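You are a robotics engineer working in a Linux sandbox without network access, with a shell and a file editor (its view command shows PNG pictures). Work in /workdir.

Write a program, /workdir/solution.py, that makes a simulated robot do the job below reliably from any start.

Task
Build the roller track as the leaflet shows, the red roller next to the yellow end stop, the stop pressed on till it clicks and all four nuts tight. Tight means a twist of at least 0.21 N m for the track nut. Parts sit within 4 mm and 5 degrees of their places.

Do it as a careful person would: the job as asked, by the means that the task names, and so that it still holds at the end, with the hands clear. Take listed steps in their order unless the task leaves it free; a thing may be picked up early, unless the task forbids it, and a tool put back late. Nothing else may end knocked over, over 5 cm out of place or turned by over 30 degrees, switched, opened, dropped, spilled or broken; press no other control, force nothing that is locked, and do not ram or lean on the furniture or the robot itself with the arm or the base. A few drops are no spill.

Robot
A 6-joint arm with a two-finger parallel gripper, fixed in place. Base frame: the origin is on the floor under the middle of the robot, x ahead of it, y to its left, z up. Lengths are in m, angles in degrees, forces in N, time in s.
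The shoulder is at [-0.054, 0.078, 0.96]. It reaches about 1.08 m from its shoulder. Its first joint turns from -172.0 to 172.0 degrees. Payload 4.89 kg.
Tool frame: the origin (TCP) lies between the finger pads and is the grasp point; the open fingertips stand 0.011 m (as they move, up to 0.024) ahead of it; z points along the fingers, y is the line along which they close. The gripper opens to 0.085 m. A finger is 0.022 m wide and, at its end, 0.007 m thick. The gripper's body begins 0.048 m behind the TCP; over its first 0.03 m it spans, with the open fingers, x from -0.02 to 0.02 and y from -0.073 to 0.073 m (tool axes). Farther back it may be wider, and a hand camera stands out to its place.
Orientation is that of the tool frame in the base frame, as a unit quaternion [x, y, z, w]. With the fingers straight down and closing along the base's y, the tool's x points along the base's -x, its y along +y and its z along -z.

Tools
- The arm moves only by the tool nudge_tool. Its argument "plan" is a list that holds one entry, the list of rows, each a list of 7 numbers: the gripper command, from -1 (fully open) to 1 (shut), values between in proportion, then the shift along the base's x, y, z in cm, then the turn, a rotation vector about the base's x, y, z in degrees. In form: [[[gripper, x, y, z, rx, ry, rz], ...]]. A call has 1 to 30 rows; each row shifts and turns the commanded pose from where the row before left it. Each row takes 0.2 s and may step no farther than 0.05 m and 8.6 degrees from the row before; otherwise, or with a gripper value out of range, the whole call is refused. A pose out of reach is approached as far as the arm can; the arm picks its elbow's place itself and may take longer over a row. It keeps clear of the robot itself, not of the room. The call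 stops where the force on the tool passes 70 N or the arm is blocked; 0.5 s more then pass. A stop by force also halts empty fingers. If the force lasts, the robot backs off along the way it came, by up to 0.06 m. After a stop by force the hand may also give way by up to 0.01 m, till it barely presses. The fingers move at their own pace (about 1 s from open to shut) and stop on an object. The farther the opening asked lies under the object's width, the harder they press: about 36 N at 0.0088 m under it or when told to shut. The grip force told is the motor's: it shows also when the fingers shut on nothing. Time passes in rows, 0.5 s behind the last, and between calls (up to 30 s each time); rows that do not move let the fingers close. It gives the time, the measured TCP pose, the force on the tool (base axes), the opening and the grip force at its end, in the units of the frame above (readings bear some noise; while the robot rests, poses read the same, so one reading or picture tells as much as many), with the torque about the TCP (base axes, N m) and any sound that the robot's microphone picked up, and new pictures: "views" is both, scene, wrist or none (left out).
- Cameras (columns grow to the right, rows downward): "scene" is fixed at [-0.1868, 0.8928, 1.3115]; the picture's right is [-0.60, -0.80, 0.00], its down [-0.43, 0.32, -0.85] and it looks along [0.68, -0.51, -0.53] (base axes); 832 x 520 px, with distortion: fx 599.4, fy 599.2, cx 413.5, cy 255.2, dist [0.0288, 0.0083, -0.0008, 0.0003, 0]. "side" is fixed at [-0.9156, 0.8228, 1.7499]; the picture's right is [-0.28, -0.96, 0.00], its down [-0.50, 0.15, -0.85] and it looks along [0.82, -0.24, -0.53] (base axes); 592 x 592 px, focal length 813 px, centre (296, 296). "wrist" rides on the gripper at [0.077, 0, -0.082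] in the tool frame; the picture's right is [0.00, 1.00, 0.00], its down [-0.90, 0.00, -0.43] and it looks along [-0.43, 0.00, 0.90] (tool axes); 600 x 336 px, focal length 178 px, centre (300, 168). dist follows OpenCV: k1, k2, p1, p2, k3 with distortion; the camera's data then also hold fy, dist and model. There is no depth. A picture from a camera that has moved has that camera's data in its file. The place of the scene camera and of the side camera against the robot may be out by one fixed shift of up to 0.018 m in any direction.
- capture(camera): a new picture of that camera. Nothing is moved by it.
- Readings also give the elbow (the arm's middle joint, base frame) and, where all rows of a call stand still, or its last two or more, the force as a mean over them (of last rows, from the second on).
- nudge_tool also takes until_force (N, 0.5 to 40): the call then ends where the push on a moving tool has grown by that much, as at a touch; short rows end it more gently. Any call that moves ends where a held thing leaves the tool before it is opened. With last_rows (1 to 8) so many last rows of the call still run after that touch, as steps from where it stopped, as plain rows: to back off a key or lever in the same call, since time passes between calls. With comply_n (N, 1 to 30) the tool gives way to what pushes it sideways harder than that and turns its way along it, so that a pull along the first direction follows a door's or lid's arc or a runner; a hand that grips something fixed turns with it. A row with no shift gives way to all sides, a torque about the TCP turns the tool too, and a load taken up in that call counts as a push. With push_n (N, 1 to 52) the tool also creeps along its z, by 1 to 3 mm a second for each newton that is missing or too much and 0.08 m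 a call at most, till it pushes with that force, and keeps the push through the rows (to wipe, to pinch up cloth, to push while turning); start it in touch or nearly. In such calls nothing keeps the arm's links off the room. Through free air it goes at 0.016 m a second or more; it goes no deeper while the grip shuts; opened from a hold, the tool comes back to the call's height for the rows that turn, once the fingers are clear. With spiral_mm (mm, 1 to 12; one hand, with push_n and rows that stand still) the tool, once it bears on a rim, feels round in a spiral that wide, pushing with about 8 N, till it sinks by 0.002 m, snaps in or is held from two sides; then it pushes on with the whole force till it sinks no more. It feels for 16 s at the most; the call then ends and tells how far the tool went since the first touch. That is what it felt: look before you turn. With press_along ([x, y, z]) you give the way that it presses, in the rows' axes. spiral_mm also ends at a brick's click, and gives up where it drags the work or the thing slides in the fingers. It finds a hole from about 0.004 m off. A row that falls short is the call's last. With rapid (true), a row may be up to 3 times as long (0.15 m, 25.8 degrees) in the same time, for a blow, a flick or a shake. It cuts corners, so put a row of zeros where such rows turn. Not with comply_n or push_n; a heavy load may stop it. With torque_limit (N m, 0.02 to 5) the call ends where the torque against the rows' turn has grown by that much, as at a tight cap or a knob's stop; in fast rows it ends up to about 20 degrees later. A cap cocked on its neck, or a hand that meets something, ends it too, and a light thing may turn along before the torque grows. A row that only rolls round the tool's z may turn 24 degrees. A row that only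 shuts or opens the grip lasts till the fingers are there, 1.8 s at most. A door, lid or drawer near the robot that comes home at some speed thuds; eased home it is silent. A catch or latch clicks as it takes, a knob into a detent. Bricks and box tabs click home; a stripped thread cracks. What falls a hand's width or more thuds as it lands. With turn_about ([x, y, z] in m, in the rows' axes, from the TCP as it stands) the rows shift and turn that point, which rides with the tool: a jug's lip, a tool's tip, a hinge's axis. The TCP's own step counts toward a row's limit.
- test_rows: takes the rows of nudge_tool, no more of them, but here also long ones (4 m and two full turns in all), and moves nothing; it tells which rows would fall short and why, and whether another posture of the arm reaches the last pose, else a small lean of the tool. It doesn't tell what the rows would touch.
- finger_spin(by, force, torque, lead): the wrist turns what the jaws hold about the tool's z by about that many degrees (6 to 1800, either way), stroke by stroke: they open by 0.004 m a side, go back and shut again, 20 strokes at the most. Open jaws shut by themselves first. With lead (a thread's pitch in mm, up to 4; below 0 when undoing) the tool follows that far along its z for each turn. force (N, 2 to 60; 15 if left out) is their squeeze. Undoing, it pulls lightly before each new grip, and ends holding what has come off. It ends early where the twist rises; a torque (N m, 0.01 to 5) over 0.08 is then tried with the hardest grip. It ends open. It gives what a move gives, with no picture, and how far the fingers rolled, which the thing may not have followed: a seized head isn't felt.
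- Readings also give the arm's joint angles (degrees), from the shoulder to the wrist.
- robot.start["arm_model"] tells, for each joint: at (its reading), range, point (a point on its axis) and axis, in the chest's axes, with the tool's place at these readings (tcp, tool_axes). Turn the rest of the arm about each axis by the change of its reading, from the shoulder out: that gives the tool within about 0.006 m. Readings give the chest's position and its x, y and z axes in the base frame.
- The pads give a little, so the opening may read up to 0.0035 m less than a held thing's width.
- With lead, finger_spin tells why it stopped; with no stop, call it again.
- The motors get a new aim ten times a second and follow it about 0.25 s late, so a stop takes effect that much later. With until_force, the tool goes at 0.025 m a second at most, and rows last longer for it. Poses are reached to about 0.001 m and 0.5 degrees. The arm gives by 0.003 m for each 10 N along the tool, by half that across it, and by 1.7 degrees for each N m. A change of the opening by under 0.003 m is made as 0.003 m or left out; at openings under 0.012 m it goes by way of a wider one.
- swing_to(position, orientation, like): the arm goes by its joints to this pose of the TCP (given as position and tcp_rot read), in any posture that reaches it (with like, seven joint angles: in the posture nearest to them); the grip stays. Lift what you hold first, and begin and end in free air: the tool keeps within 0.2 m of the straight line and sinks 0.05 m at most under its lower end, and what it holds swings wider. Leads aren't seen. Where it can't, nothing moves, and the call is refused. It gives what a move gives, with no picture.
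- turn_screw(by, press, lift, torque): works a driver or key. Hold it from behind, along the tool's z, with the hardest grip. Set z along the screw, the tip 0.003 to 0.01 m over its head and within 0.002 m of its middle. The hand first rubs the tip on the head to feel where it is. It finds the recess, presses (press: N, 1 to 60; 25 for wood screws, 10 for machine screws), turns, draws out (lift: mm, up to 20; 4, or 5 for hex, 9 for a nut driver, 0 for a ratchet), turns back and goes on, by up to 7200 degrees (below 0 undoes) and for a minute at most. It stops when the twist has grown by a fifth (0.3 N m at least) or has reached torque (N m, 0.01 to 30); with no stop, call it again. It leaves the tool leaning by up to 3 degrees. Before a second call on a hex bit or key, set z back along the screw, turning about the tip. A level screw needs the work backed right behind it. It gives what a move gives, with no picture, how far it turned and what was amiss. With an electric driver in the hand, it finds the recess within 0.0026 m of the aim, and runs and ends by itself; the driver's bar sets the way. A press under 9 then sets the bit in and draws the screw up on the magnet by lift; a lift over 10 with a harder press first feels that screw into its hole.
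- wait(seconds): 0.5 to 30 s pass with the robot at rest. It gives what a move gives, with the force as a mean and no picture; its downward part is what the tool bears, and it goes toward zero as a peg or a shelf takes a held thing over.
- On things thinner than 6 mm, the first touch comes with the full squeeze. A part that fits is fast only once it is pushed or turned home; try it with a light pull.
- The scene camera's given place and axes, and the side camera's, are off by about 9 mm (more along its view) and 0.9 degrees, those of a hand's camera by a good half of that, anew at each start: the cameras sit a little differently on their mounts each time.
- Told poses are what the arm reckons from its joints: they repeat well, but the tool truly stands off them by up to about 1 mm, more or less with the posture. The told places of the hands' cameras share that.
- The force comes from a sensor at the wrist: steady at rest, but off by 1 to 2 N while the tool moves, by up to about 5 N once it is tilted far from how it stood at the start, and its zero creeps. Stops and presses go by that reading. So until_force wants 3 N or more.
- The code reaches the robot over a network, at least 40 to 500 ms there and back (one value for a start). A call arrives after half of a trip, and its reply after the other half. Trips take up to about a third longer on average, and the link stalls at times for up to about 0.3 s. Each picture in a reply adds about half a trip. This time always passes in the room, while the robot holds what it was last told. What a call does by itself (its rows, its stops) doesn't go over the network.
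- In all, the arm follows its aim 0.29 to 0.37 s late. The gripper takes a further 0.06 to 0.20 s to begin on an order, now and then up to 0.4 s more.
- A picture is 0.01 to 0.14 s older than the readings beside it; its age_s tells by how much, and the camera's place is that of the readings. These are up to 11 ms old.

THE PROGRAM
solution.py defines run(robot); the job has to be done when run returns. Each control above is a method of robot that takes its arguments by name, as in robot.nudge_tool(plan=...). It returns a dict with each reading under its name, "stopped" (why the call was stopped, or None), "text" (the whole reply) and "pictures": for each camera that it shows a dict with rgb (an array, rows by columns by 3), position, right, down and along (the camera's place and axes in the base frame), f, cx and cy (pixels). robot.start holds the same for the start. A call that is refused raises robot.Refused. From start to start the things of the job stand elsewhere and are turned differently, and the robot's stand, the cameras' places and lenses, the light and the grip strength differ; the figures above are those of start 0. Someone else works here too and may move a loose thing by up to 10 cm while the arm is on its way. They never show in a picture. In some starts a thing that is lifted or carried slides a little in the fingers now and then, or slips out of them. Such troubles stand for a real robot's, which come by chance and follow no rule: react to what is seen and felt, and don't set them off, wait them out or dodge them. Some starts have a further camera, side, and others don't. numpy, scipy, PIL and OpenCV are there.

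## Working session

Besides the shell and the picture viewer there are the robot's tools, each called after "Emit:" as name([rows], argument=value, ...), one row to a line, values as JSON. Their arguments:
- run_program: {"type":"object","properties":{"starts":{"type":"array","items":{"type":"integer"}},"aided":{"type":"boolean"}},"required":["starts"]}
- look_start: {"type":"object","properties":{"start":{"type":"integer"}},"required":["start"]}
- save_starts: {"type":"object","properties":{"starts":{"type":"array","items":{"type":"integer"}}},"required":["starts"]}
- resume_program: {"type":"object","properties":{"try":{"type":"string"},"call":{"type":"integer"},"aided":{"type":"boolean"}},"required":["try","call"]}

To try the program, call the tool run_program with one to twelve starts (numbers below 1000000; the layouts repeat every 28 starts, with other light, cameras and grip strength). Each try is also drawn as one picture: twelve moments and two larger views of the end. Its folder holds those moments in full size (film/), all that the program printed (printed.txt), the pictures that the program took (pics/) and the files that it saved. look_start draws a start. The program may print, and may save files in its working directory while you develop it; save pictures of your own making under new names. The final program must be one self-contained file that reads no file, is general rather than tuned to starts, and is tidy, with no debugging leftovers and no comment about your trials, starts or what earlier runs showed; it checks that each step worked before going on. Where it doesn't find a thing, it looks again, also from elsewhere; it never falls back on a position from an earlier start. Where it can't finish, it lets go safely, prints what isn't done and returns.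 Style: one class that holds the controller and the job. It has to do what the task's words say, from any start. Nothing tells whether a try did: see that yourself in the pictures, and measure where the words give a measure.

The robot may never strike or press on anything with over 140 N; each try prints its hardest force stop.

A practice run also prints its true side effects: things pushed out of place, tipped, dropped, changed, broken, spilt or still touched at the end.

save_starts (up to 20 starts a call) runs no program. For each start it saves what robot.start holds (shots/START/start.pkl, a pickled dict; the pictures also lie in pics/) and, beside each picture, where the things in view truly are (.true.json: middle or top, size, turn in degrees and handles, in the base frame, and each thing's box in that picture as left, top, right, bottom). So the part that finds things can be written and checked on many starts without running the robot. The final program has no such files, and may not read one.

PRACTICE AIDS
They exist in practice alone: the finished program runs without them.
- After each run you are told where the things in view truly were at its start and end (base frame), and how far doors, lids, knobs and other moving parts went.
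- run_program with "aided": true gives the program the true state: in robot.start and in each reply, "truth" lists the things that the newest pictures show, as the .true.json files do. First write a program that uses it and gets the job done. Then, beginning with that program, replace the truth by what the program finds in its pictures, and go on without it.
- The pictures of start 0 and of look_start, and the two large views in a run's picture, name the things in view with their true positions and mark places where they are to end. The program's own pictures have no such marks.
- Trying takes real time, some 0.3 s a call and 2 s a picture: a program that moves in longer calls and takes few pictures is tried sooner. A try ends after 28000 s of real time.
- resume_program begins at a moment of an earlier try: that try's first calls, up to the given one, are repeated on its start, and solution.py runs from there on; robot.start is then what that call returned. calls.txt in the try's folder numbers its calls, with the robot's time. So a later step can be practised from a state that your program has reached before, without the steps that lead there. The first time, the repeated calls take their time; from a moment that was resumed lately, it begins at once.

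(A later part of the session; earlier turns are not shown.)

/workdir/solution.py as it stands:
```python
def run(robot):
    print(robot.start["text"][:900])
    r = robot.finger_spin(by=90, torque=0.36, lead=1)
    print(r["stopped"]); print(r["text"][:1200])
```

View /workdir/runs/037_start254/film.png

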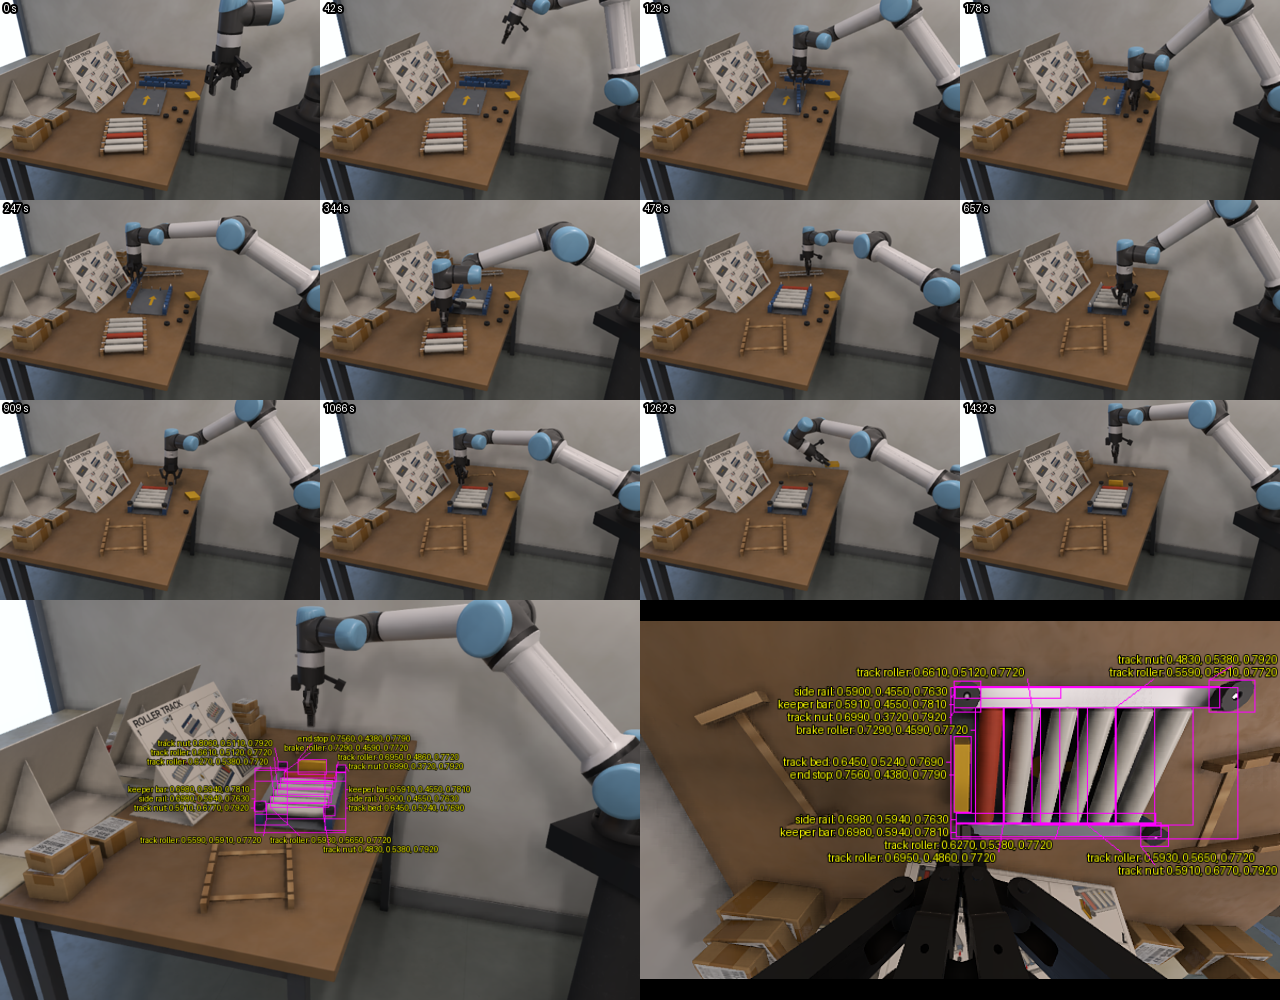

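```bash
cd /workdir && cp cand4.py solution.py && cat src/b_vision.py
```

```text
def make_view(picture, mount, gain, tool=None, opening=85):
    """A picture with its camera's pose and the maps that the fits work on."""
    told = np.eye(4)
    axes = np.transpose([picture["right"], picture["down"], picture["along"]])
    told[:3, :3] = Rotation.from_matrix(axes).as_matrix()
    told[:3, 3] = np.multiply(picture["position"], 1000)
    lens = picture.get("dist")
    view = SimpleNamespace(
        told=told, camera=told @ mount, tool=tool,
        focal=np.array([picture["f"], picture.get("fy") or picture["f"]]),
        centre=np.array([picture["cx"], picture["cy"]]) - 0.5,
        lens=(0, 0) if lens is None else lens[:2])
    view.rgb = (np.asarray(picture["rgb"]) * gain).astype(np.float32)
    view.light = cv2.GaussianBlur((view.rgb / 255) ** 1.7, (0, 0), 0.6)
    view.smooth = cv2.GaussianBlur(view.rgb, (0, 0), 0.8)
    view.slopes, view.colours = slope_maps(view.smooth), colour_maps(view.smooth)
    view.blurred = {}
    hidden = np.ones(view.rgb.shape[:2], np.uint8)
    hidden[3:-3, 3:-3] = 0
    if tool is not None:
        for box in gripper_boxes(opening):
            pixels = project(view, apply(tool, box)).clip(-3000, 3000)
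            cv2.fillConvexPoly(hidden, cv2.convexHull(pixels.round().astype(np.int32)), 1)
    view.hidden = cv2.dilate(hidden, np.ones((5, 5), np.uint8)) > 0
    return view


def slope_maps(rgb):
    """Three maps that, weighted by x x, x y and y y of a normal, tell of an edge across it."""
    across, down = np.gradient(rgb, axis=1), np.gradient(rgb, axis=0)
    slopes = np.dstack([(across ** 2).sum(2), 2 * (across * down).sum(2), (down ** 2).sum(2)])
    return slopes / (slopes[..., :1] + slopes[..., 2:] + 30)


def colour_maps(rgb):
    """How much each pixel looks like each of COLOURS, from 0 to 1."""
    red, green, blue = np.moveaxis(np.log(rgb + 6), 2, 0)
    warmth, level = red - blue, rgb[..., 1]
    grey = ramp(warmth, -0.48, -0.33) * ramp(warmth, 0.32, 0.15)
    reddish = ramp(red - green, 0.5, 0.75)
    yellow = ramp(green - blue, 0.6, 0.85) * (1 - reddish)
    return np.dstack([
        grey * ramp(level, 25, 45), yellow, ramp(warmth, -0.33, -0.5), reddish,
        grey * ramp(level, 70, 110), grey * ramp(level, 55, 85),
        grey * ramp(level, 115, 90)]).astype(np.float32)


def gripper_boxes(opening):
    """The corners of boxes that cover the gripper as the hand camera sees it, in tool axes."""
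    tip, half = fingertip(opening), opening / 2
    boxes = [corners((-34, -30, -75), (34, 30, -67)), corners((-20, -30, -75), (20, 30, -53))]
    for side in (X + Y + Z, X - Y + Z):
        pad = corners((-11, half, tip - 38), (11, half + 7, tip))
        joint = corners((-12, half + 2, tip - 56), (12, half + 31, tip - 48))
        back = corners((-7, half + 2, tip - 30), (7, half + 13, tip - 13))
        root = corners((-20, 8, -75), (20, 70, -70))
        knuckle = corners((-19, half + 1, tip - 50), (19, half + 13, tip - 42))
        boxes += [pad * side, back * side, np.vstack([knuckle, joint, root]) * side]
    return boxes


def gripper_points(opening):
    """Points all over the gripper, its camera, the block opposite and the wrist, in tool axes."""
    boxes = [*gripper_boxes(opening), corners((60, -46, -110), (98, 46, -72)),
             corners((-59, -20, -118), (-36, 20, -75)), corners((-42, -42, -240), (42, 42, -70))]
    return np.vstack([lattice(box, 6 if len(box) == 8 else 3) for box in boxes])


def project(view, points):
    local = (points - view.camera[:3, 3]) @ view.camera[:3, :3]
    flat = local[..., :2] / np.maximum(local[..., 2:], 1.0)
    if any(view.lens):
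        square = np.minimum((flat ** 2).sum(-1, keepdims=True), 1.5)
        flat = flat * (1 + view.lens[0] * square + view.lens[1] * square ** 2)
    return flat * view.focal + view.centre


def back_project(view, pixels, height):
    flat = (np.asarray(pixels) - view.centre) / view.focal
    rays = np.c_[flat, np.ones(len(flat))] @ view.camera[:3, :3].T
    return view.camera[:3, 3] + rays * (height - view.camera[2, 3]) / rays[:, 2:]


def cells(view, pixels):
    """Row and column indices of pixels; those outside fall on the hidden border."""
    rows, columns = view.hidden.shape
    return ((pixels[..., 1] + 0.5).clip(0, rows - 1).astype(int),
            (pixels[..., 0] + 0.5).clip(0, columns - 1).astype(int))


def colour_at(view, points, colour, unseen=np.nan):
    where = cells(view, project(view, points))
    return np.where(view.hidden[where], unseen, view.colours[(*where, COLOURS.index(colour))])


def rgb_at(view, points):
    return view.smooth[cells(view, project(view, points))]


def covered(points, eye, kind, place):
    """Which points lie behind a part's box, seen from the eye."""
    start, half = apply(inv(place), eye), SHAPES[kind].size / 2
    rays = apply(inv(place), points) - start + 1e-9
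    near, far = (-half - 0.5 - start) / rays, (half + 0.5 - start) / rays
    enter, leave = np.minimum(near, far).max(1), np.maximum(near, far).min(1)
    return (enter < leave) & (enter > 0) & ((1 - enter) * norm(rays, axis=1) > 2)


def outline(view, parts, others=()):
    """The edge points of parts, given as (kind, pose), that the view should show."""
    eye, found = view.camera[:3, 3], []
    for index, (kind, place) in enumerate(parts):
        shape = SHAPES[kind]
        rows, offset = shape.edges.copy(), apply(inv(place), eye)
        if shape.axis is None:
            near_face = rows[:, :3] * np.sign(offset) > shape.size / 2 - 2.5
            rows = rows[(near_face & (abs(offset) > shape.size / 2)).any(1)]
        else:
            offset -= offset @ shape.axis * shape.axis
            radius, ends = shape.size[1] / 2, np.outer(shape.barrel, shape.axis)
            facing, sine = offset / norm(offset), radius / norm(offset)
            for sign in (-1, 1) if sine < 0.9 else ():
                out = sine * facing + sign * np.sqrt(1 - sine ** 2) * np.cross(shape.axis, facing)
                front = (offset - radius * out) / norm(offset - radius * out)
                side = line_edge(*(radius * out + ends), front, out, radius, 0, shape.colour)
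                rows = np.vstack([rows, side])
        rows[:, :3] = apply(place, rows[:, :3])
        rows[:, 3:9] = (rows[:, 3:9].reshape(-1, 3) @ place[:3, :3].T).reshape(-1, 6)
        for other in [*parts[:index], *parts[index + 1:], *others]:
            rows = rows[~covered(rows[:, :3], eye, *other)]
        found.append(rows)
    rows = np.vstack(found)
    points, first, second = rows[:, :3], rows[:, 3:6], rows[:, 6:9]
    pixels = project(view, points)
    along = project(view, points + 0.1 * np.cross(first, second)) - pixels
    normals = along[:, ::-1] * (1, -1) / (norm(along, axis=1, keepdims=True) + 1e-9)
    widths, inward = [], []
    for face, other, width in ((first, second, rows[:, 9:10]), (second, first, rows[:, 10:11])):
        span = ((project(view, points - other * np.minimum(width, 10)) - pixels) * normals).sum(1)
        facing = ((eye - points) * face).sum(1) > 0
        widths.append(abs(span) * facing * np.maximum(width[:, 0] / 10, 1))
        inward.append(np.sign(span))
    wide, narrow = np.maximum(*widths), np.minimum(*widths)
    inward = np.where(widths[0] > widths[1], *inward)[:, None] * normals
    keep = (wide > 2.5) & ~view.hidden[cells(view, pixels)]
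    return SimpleNamespace(
        view=view, points=points[keep], pixels=pixels[keep], inward=inward[keep],
        depth=np.minimum(wide[keep, None] / 2, 3), colour=rows[keep, 11].astype(int),
        sharp=((narrow < 0.3) | (narrow > 2.8))[keep], outer=narrow[keep] < 0.3)


def scorer(edges, frame, count):
    """Two functions of many steps about a frame: how far each moves the edges in their picture,
    and how well it lays them on the picture when that is blurred."""
    view, few = edges.view, np.random.default_rng(0).permutation(len(edges.points))[:count]
    local = apply(inv(frame), edges.points[few])
    inward, depth, colour = edges.inward[few], edges.depth[few], edges.colour[few]
    weights = np.c_[inward[:, 0] ** 2, inward.prod(1), inward[:, 1] ** 2]

    def pixels_for(steps):
        turns = Rotation.from_rotvec(steps[:, 3:], degrees=True).as_matrix()
        return project(view, apply(frame, local @ turns.transpose(0, 2, 1) + steps[:, None, :3]))

    def sway(steps):
        return abs(((pixels_for(steps) - edges.pixels[few]) * inward).sum(2)).mean(1)

    def score(steps, blur):
        if blur not in view.blurred:
            view.blurred[blur] = [cv2.GaussianBlur(maps, (0, 0), blur)
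                                  for maps in (view.slopes * (1 + blur / 2), view.colours)]
        slopes, colours = view.blurred[blur]
        pixels = pixels_for(steps)
        on, inside, outside = (cells(view, pixels + k * inward) for k in (0, depth, -2 - blur))
        like = colours[(*inside, colour)]
        total = (slopes[on] * weights).sum(2).clip(0, 1) * (0.3 + 0.7 * like)
        total += 0.5 * (like - edges.outer[few] * colours[(*outside, colour)])
        return np.where(view.hidden[on], 0.3, total).mean(1)

    return sway, score


def search(outlines, frame, spread):
    """The motion, within the spread about a frame, that best lays outlines on their pictures."""
    sways, scores = zip(*(scorer(edges, frame, 40 + 100 // len(outlines)) for edges in outlines))
    sway = np.mean([sway(np.diag(spread)) for sway in sways], axis=0) + 0.1
    random = np.random.default_rng(0)
    steps = random.uniform(-1, 1, (3000, 6)) * spread
    steps[0] = 0
    for blur in (6, 3.6, 2.2, 1.3, 0.8, 0.45):
        if blur > max(norm(sway) / 5.5, 1):
            continue
        best = steps[np.argsort(-sum(score(steps, blur) for score in scores))[:30]]
        jitter = random.normal(size=(30, 30, 6)) * np.minimum(blur / sway, 0.3) * spread
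        jitter[:, 0] = 0
        steps = (best[:, None] + jitter).reshape(-1, 6).clip(-spread, spread)
    return frame @ twist(best[0]) @ inv(frame)


def measure(edges, reach):
    """Where the picture's nearest edge lies, in pixels inward of each point; nan if none does."""
    view = edges.view
    offsets = np.arange(-reach - 1, reach + 1.1, 0.5)
    line = edges.pixels[:, None] + offsets[:, None] * edges.inward[:, None]
    profile = 0
    for aside in (-0.8, 0.8):
        grid = (line + aside * edges.inward[:, None, ::-1] * (1, -1)).astype(np.float32)
        profile = profile + cv2.remap(view.light, grid[..., 0], grid[..., 1], cv2.INTER_CUBIC)
    slope = norm(profile[:, 2:] - profile[:, :-2], axis=2)
    before, here, after = slope[:, :-2], slope[:, 1:-1], slope[:, 2:]
    floor = np.maximum(0.4 * slope.max(1), 0.035 * norm(profile, axis=2).mean(1))
    peak = (here >= before) & (here > after) & (here > floor[:, None])
    place = offsets[2:-2] + 0.25 * (before - after) / np.minimum(before - 2 * here + after, -1e-9)
    nearest = np.where(peak, abs(place), np.inf).argmin(1)
    return np.where(peak.any(1), place[np.arange(len(place)), nearest], np.nan)


def register(views, parts, frame, spread, others=()):
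    """Fit parts, moved as one, to pictures. The spread tells how far they may be off along and
    about the frame's axes. Gives their motion, its quality, and the edges that were matched."""
    spread, motion = np.array(spread, float), np.eye(4)
    for reach in ([0] if spread[:3].max() > 2 else []) + [2.5, 1.5, 1.5]:
        moved = [(kind, motion @ place) for kind, place in parts]
        outlines = [outline(view, moved, others) for view in views]
        outlines = [edges for edges in outlines if len(edges.points) >= 16]
        if not outlines:
            return SimpleNamespace(motion=np.eye(4), quality=0.0, marks=[])
        if not reach:
            motion = search(outlines, frame, spread)
            continue
        for edges in outlines:
            edges.found = measure(edges, reach)
            edges.good = good = edges.sharp & np.isfinite(edges.found)
            edges.local = apply(inv(motion @ frame), edges.points[good])
            edges.wanted = edges.pixels[good] + edges.found[good, None] * edges.inward[good]

        def misses(step):
            return np.concatenate([misfit(edges, frame @ twist(step)) for edges in outlines])

        sofar = inv(frame) @ motion @ frame
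        step = np.r_[sofar[:3, 3], turn_between(np.eye(4), sofar)]
        slope = 100 * np.transpose([misses(step + unit) - misses(step) for unit in np.eye(6) / 100])
        for scale in (reach, reach / 2, 0.5, 0.4):
            miss = misses(step)
            weighted = slope.T / (1 + (miss / scale) ** 2) ** 2
            step -= np.linalg.solve(weighted @ slope + np.diag(spread ** -2.0),
                                    weighted @ miss + step * spread ** -2.0)
        motion = frame @ twist(step) @ inv(frame)
    marks = sorted(judge(edges, motion @ frame) for edges in outlines)
    quality = sum(marks[-3:]) / min(len(views), max(2, len(marks)), 3)
    return SimpleNamespace(motion=motion, quality=quality, marks=marks, outlines=outlines)


def best_fit(views, parts, frame, spreads, others=()):
    """Fit with one spread after the other; a wider one has to do clearly better to be taken."""
    best = register(views, parts, frame, spreads[0], others)
    for spread in spreads[1:]:
        if best.quality < 0.92:
            fit = register(views, parts, frame, spread, others)
            best = fit if fit.quality > best.quality + 0.07 else best
    return best


def misfit(edges, frame):
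    """By how many pixels the matched edges miss the picture's, with their frame at a pose."""
    pixels = project(edges.view, apply(frame, edges.local))
    return ((pixels - edges.wanted) * edges.inward[edges.good]).sum(1)


def judge(edges, frame):
    """From 0 to 1: whether the edges are there, with the right colour inside and another one
    outside. The worst side counts for half."""
    view, agree = edges.view, ~edges.sharp & np.isfinite(edges.found)
    agree[edges.good] = abs(misfit(edges, frame)) < 0.9
    inside = cells(view, edges.pixels + edges.depth * edges.inward)
    outside = cells(view, edges.pixels - 2.5 * edges.inward)
    inner, outer = view.smooth[inside], view.smooth[outside]
    contrast = ramp(norm(inner - outer, axis=1) / (norm(inner + outer, axis=1) + 40), 0.02, 0.06)
    score = (agree * (0.25 + 0.75 * view.colours[(*inside, edges.colour)])
             * np.where(edges.outer, contrast, 1))
    alike = edges.inward @ edges.inward.T > 0.8
    return (score.mean() + ((alike @ score + 3 * score.mean()) / (alike.sum(1) + 3)).min()) / 2


def seek_bed(view, heights):
    """Find the bare bed by its yellow arrow on a grey plate. Gives its pose and the fit."""
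    grid = np.mgrid[-180:181:10, -120:121:10, 8:9].reshape(3, -1).T
    on_plate = (abs(grid[:, 0]) < 145) & (abs(grid[:, 1]) < 90)
    plate = grid[on_plate & ((abs(grid[:, 0]) > 75) | (abs(grid[:, 1]) > 30))]
    around = grid[(abs(grid[:, 0]) > 165) | (abs(grid[:, 1]) > 105)]
    arrow = np.array([(x, 0, 8) for x in range(-50, 50, 8)] + [(26, 11, 8), (26, -11, 8)])
    yellow = (view.colours[..., COLOURS.index("yellow")] > 0.3) & ~view.hidden
    count, labels, stats, _ = cv2.connectedComponentsWithStats(yellow.astype(np.uint8))
    guesses = []
    for label in (k for k in range(1, count) if 12 < stats[k, cv2.CC_STAT_AREA] < 8000):
        pixels = np.argwhere(labels == label)[:, ::-1]
        for height, flip in product(heights, (0, 180)):
            points = back_project(view, pixels, height + 8)
            axis = np.linalg.eigh(np.cov(points[:, :2].T))[1][:, 1]
            place = pose(points.mean(0) - 8 * Z, bearing(axis) + flip)
            score = (colour_at(view, apply(place, arrow), "yellow", 0.3).mean()
                     * colour_at(view, apply(place, plate), "grey", 0.6).mean() ** 2
                     * (1 - colour_at(view, apply(place, around), "grey", 0.5).mean()))
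            guesses.append((score, place))
    best = None, SimpleNamespace(quality=0.0)
    for score, place in ranked(guesses)[:4]:
        if score > 0.15:
            fit = register([view], [("bed", place)], place, (14, 14, 20, 1.5, 1.5, 5))
            if fit.quality > best[1].quality:
                best = fit.motion @ place, fit
    return best


def plan_view(view, maps, frame, half, height, cell):
    """Maps of a picture laid flat at a height about a frame; where they are seen; their points."""
    xs, ys = (np.arange(-h, h, cell) for h in half)
    points = apply(frame, np.dstack([*np.meshgrid(xs, ys), np.zeros((len(ys), len(xs)))]))
    points[..., 2] = height
    pixels = project(view, points)
    flat = cv2.remap(maps.astype(np.float32), pixels.astype(np.float32), None, cv2.INTER_LINEAR)
    return flat, ~view.hidden[cells(view, pixels)], points


def kernels(length, width, yaw, cell):
    """Two filters for a footprint with these half sizes: for its colour and for its long edges."""
    radius = int((np.hypot(length, width) + 14) / cell)
    xs, ys = np.meshgrid(*[np.arange(-radius, radius + 1) * cell] * 2)
    cos, sin = toward(yaw)[:2]
    a, b = abs(xs * cos + ys * sin) - length, abs(ys * cos - xs * sin) - width
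    ends = (b < 0) & (a > 3) & (a < 12)
    if length == width:
        a = b = np.hypot(xs, ys) - length
        ends = (b > 3) & (b < 10)
    inside, sides = np.maximum(a, b) < -1, (a < 12) & (b > 3) & (b < 10)
    rim = (a < 3) & (abs(b) < 3)
    colour = inside / inside.sum() - 0.4 * sides / sides.sum() - 0.3 * ends / ends.sum()
    return colour.astype(np.float32), (rim / rim.sum()).astype(np.float32)


def peaks(image, least):
    """The local peaks of an image over a least height, as (height, index), the highest first."""
    found = np.argwhere((image > least) & (image >= cv2.dilate(image, np.ones((11, 11)))))
    return ranked((image[at], at) for at in map(tuple, found))


def guesses(view, kind, rest, frame, known, possible):
    """Where a picture may show a part that rests in a given way near a frame on the table, as
    (score, pose). The edges of known parts don't count; possible tells which points do."""
    shape, cell, rest = SHAPES[kind], 2.5, pose(rest[0] * Z, 0, *rest[1:])
    length, width, tall = (abs(rest[:3, :3]) @ shape.size / 2).round(1)
    level = frame[2, 3] + rest[2, 3] + tall * (shape.axis is None or abs(rest[2, :3] @ shape.axis))
    novel = np.ones(view.hidden.shape, np.uint8)
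    novel[cells(view, outline(view, known).pixels)] = 0
    maps = np.dstack([view.smooth, view.colours[..., COLOURS.index(shape.colour)],
                      cv2.erode(novel, np.ones((5, 5)))])
    flat, seen, points = plan_view(view, maps, frame, (340, 290), level, cell)
    colour = np.where(seen, flat[..., 3], 0.3)
    slopes = slope_maps(flat[..., :3]) * (flat[..., 4] * seen)[..., None]
    yaws = [0] if length == width else np.arange(0, 180, 300 / max(length, width))
    scores = []
    for yaw in yaws:
        x, y, _ = toward(yaw + 90)
        edges = slopes @ np.float32((1, 0, 1) if length == width else (x * x, x * y, y * y))
        pairs = zip((colour, edges), kernels(length, width, yaw, cell))
        scores.append(sum(cv2.filter2D(image, -1, kernel, borderType=cv2.BORDER_REPLICATE)
                          for image, kernel in pairs))
    top, which = np.max(scores, axis=0) * possible(points), np.argmax(scores, axis=0)
    yaws = bearing(frame[:3, 0]) + np.array(yaws)
    return [(score, pose([*points[at][:2], frame[2, 3]], yaws[which[at]]) @ rest)
            for score, at in peaks(top, 0.7)[:8]]


def fit_resting(views, kind, place, known):
    """Fit a part that rests about as given. Gives the quality and the pose."""
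    turn = 1000 / SHAPES[kind].size[0]
    spreads = (8, 8, 1, 0.2, 0.2, min(turn, 15)), (10, 8, 10, 6, min(turn, 8), min(turn, 15))
    fit = best_fit(views, [(kind, place)], footing(kind, place)[0], spreads, known)
    place = unrolled(kind, fit.motion @ place)
    return fit.quality, slots_up(views, place) if kind == "rail" and place[2, 2] < 0.7 else place


def fit_fallen(views, kind, place, eye, known):
    """Fit a part that lies higher along the line of sight than given, and perhaps aslant."""
    frame, ray = footing(kind, place)[0], eye - place[:3, 3]
    place, frame = shifted(place, 20 / ray[2] * ray), shifted(frame, 20 / ray[2] * ray)
    frame[:3, 2] = ray / norm(ray)
    frame[:3, 1] = np.cross(ray, frame[:3, 0]) / norm(np.cross(ray, frame[:3, 0]))
    frame[:3, 0] = np.cross(frame[:3, 1], frame[:3, 2])
    size = SHAPES[kind].size[0]
    tilt = np.clip(4000 / size, 14, 30)
    fit = register(views, [(kind, place)], frame,
                   (8 + size / 20, 8, 34 * norm(ray) / ray[2], tilt, tilt, tilt / 2), known)
    return fit_resting(views, kind, unrolled(kind, fit.motion @ place), known)


def brassiness(rgb):
    return ramp(np.log((rgb[..., 1] + 6) / (rgb[..., 2] + 6)), 0.4, 0.65)


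def bare_bed(view, known):
    """Where a picture should show the bed itself, which is the first of the known parts."""
    mask = np.zeros(view.hidden.shape, np.uint8)
    for index, (kind, place) in enumerate(known):
        pixels = project(view, apply(place, SHAPES[kind].edges[:, :3])).clip(-3000, 3000)
        cv2.fillConvexPoly(mask, cv2.convexHull(pixels.round().astype(np.int32)), int(index == 0))
    return cv2.dilate(mask, np.ones((5, 5), np.uint8))


def nut_spots(views, frame, known, possible):
    """The points on the table and on the track where most views agree on something small, black
    or brass. Black says nothing in front of the bed, which is as dark."""
    cell, found = 2.5, []
    maps = [np.dstack([view.colours[..., COLOURS.index("black")], brassiness(view.smooth),
                       bare_bed(view, known)]) for view in views]
    for height in (12, 24, 42, 52):
        total, count, level = 0, 0, frame[2, 3] + height
        for view, image in zip(views, maps):
            flat, seen, points = plan_view(view, image, frame, (600, 320), level, cell)
            near = norm(points - known[0][1][:3, 3], axis=2) < 220
            eye = view.camera[:3, 3]
            seen[near] &= ~np.any([covered(points[near], eye, *part) for part in known], axis=0)
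            weight = np.dstack([seen * (1 - flat[..., 2]), seen])
            total, count = total + weight * flat[..., :2], count + weight
        on_track = (abs(apply(inv(known[0][1]), points)) < (165, 110, np.inf)).all(2)
        allowed = possible(points) if height < 20 else on_track
        for layer, radius in enumerate((11, 7)):
            mean = (total / (count + 1))[..., layer]
            top = cv2.filter2D(mean ** 2, -1, kernels(radius, radius, 0, cell)[0]) * allowed
            found += [(score, layer, points[at]) for score, at in peaks(top, 0.02)]
    spots = [], []
    for _, layer, point in ranked(found):
        if (len(spots[layer]) < 10 and gap(point[None], known) > 3
                and all(norm((point - other)[:2]) > 18 for other in spots[layer])):
            spots[layer].append(point)
    return spots[0] + spots[1]


def fit_tumbled(views, point, known):
    """Fit a nut that lies any way up near a point. Gives the quality and the pose. It has to lie
    clear of the known parts and, unless its knob is on top, to show its brass."""
    def fit(place, shift, tilt):
        result = register(views, [("nut", place)], place, [shift] * 3 + [tilt, tilt, 0.1], known)
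        place = unrolled("nut", result.motion @ place)
        boss = apply(place, [(0, y, -7) for y in (-5, 0, 5)]) + 3 * Z
        shown = np.mean([brassiness(rgb_at(view, boss)) for view in views])
        quality = sum(result.marks) / max(2, len(result.marks))
        quality *= ramp(gap(apply(place, SHAPES["nut"].edges[:, :3]), known), -8, -2)
        return quality * (1 if place[2, 2] > 0.4 else 0.5 + 0.7 * ramp(shown, 0.05, 0.4)), place

    def remoteness(view):
        shown = len(outline(view, [("nut", pose(point))], known).points) > 16
        return norm(view.camera[:3, 3] - point) * (1 if shown else 10)

    views = sorted(views, key=remoteness)[:4]
    turns = [(0, 0), (0, 180), *product(range(0, 360, 60), (55, 110))]
    finds = ranked(fit(pose(point, *turn), 10, 25) for turn in turns)[:3]
    return ranked(finds + [fit(place, 3, 12) for _, place in finds])[0]


def slots_up(views, place):
    """The pose of a rail that lies on its side, rolled so that its slots are at +z."""
    face, contrast = 10 * np.sign(place[2, 1]), 0
    for view, side in product(views, (1, -1)):
        slot, land = (cells(view, project(view, apply(place, [(x, face, 9 * side) for x in xs])))
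                      for xs in (SLOTS, SLOTS + 20))
        seen = ~view.hidden[slot] & ~view.hidden[land]
        contrast += side * norm(view.smooth[slot] - view.smooth[land], axis=1)[seen].sum()
    return place if contrast > 0 else place @ pose(roll=180)


def distinct(kind, found):
    """Of finds that claim the same room, keep the best. Each begins with its score and pose."""
    kept = []
    for find in ranked(found):
        if not any((abs(apply(inv(other[1]), find[1][:3, 3])) < SHAPES[kind].size / 2).all()
                   for other in kept):
            kept.append(find)
    return kept


def bare_table(views, frame):
    """Points on the table, each with its distance from the nearest thing or edge."""
    bare, cell = False, 4
    for view in views:
        logs = np.log(cv2.GaussianBlur(view.rgb, (0, 0), 1.5) + 6)
        maps = np.dstack([np.diff(logs), np.hypot(*np.gradient(logs[..., 1]))])
        flat, seen, points = plan_view(view, maps, frame, (720, 400), frame[2, 3], cell)
        near = (abs(apply(inv(frame), points)) < (500, 200, 1)).all(2) & seen
        tint = norm(flat[..., :2] - np.median(flat[near, :2], axis=0), axis=2)
        bare = bare | (seen & (tint < 0.13) & (flat[..., 2] < 0.035))
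    bare = np.pad(cv2.medianBlur(bare.astype(np.uint8), 3), 1)
    room = cell * cv2.distanceTransform(bare, cv2.DIST_L2, 5)[1:-1, 1:-1]
    return points[::2, ::2].reshape(-1, 3), room[::2, ::2].ravel()


def table_frame(points, room, frame):
    """The frame, turned square to the table's ends and set midway between them; and how far off
    they are."""
    xs, ys, _ = apply(inv(frame), points[room > 0]).round().T
    rows = np.unique(ys[abs(ys + 50) < 170])
    ends = np.array([(xs[ys == y].min(), xs[ys == y].max()) for y in rows])

    def misses(line):
        return (ends - line[:2] + line[2] * rows[:, None]).ravel()

    guess = [*np.median(ends, axis=0), 0]
    left, right, slope = least_squares(misses, guess, loss="cauchy", f_scale=4).x
    return frame @ pose((left + right) / 2 * X, bearing((1, slope))), (right - left) / 2


def solve_mount(shots, bed):
    """From the bed's matched edges in several views: how the hand camera sits on its mount, where
    the bed is, and the typical miss in pixels."""
    start = np.r_[np.zeros(6), bed[:3, 3], bearing(bed[:3, 0]), np.zeros(3 * len(shots))]
    doubt = np.r_[[6] * 3, [0.7] * 3, [50] * 4, [0.06] * 3 * len(shots)]

    def misses(x):
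        rows = [(x - start) / doubt]
        for edges, slack in zip(shots, x[10:].reshape(-1, 3)):
            edges.view.camera = edges.view.told @ twist(x[:6])
            rows.append(misfit(edges, pose(x[6:9] + slack, x[9])))
        return np.concatenate(rows)

    x = least_squares(misses, start).x
    x = least_squares(misses, x, loss="soft_l1", f_scale=0.3).x
    return twist(x[:6]), pose(x[6:9], x[9]), np.percentile(abs(misses(x)), 75)


def levelled(place, height):
    return pose([*place[:2, 3], height], bearing(place[:3, 0]))


def hand(point, heading, pitch=0):
    """A tool pose with the fingers down and the camera looking toward the heading. With a pitch
    below 0 the gripper leans back, over its camera."""
    return pose(point, heading, pitch) @ DOWN


def shifted(place, offset):
    return pose(offset) @ place
```

```bash
cd /workdir && md5sum solution.py cand4.py
```

```text
d5f1f545f508df03615235eb1e3483e3  solution.py
d5f1f545f508df03615235eb1e3483e3  cand4.py
```

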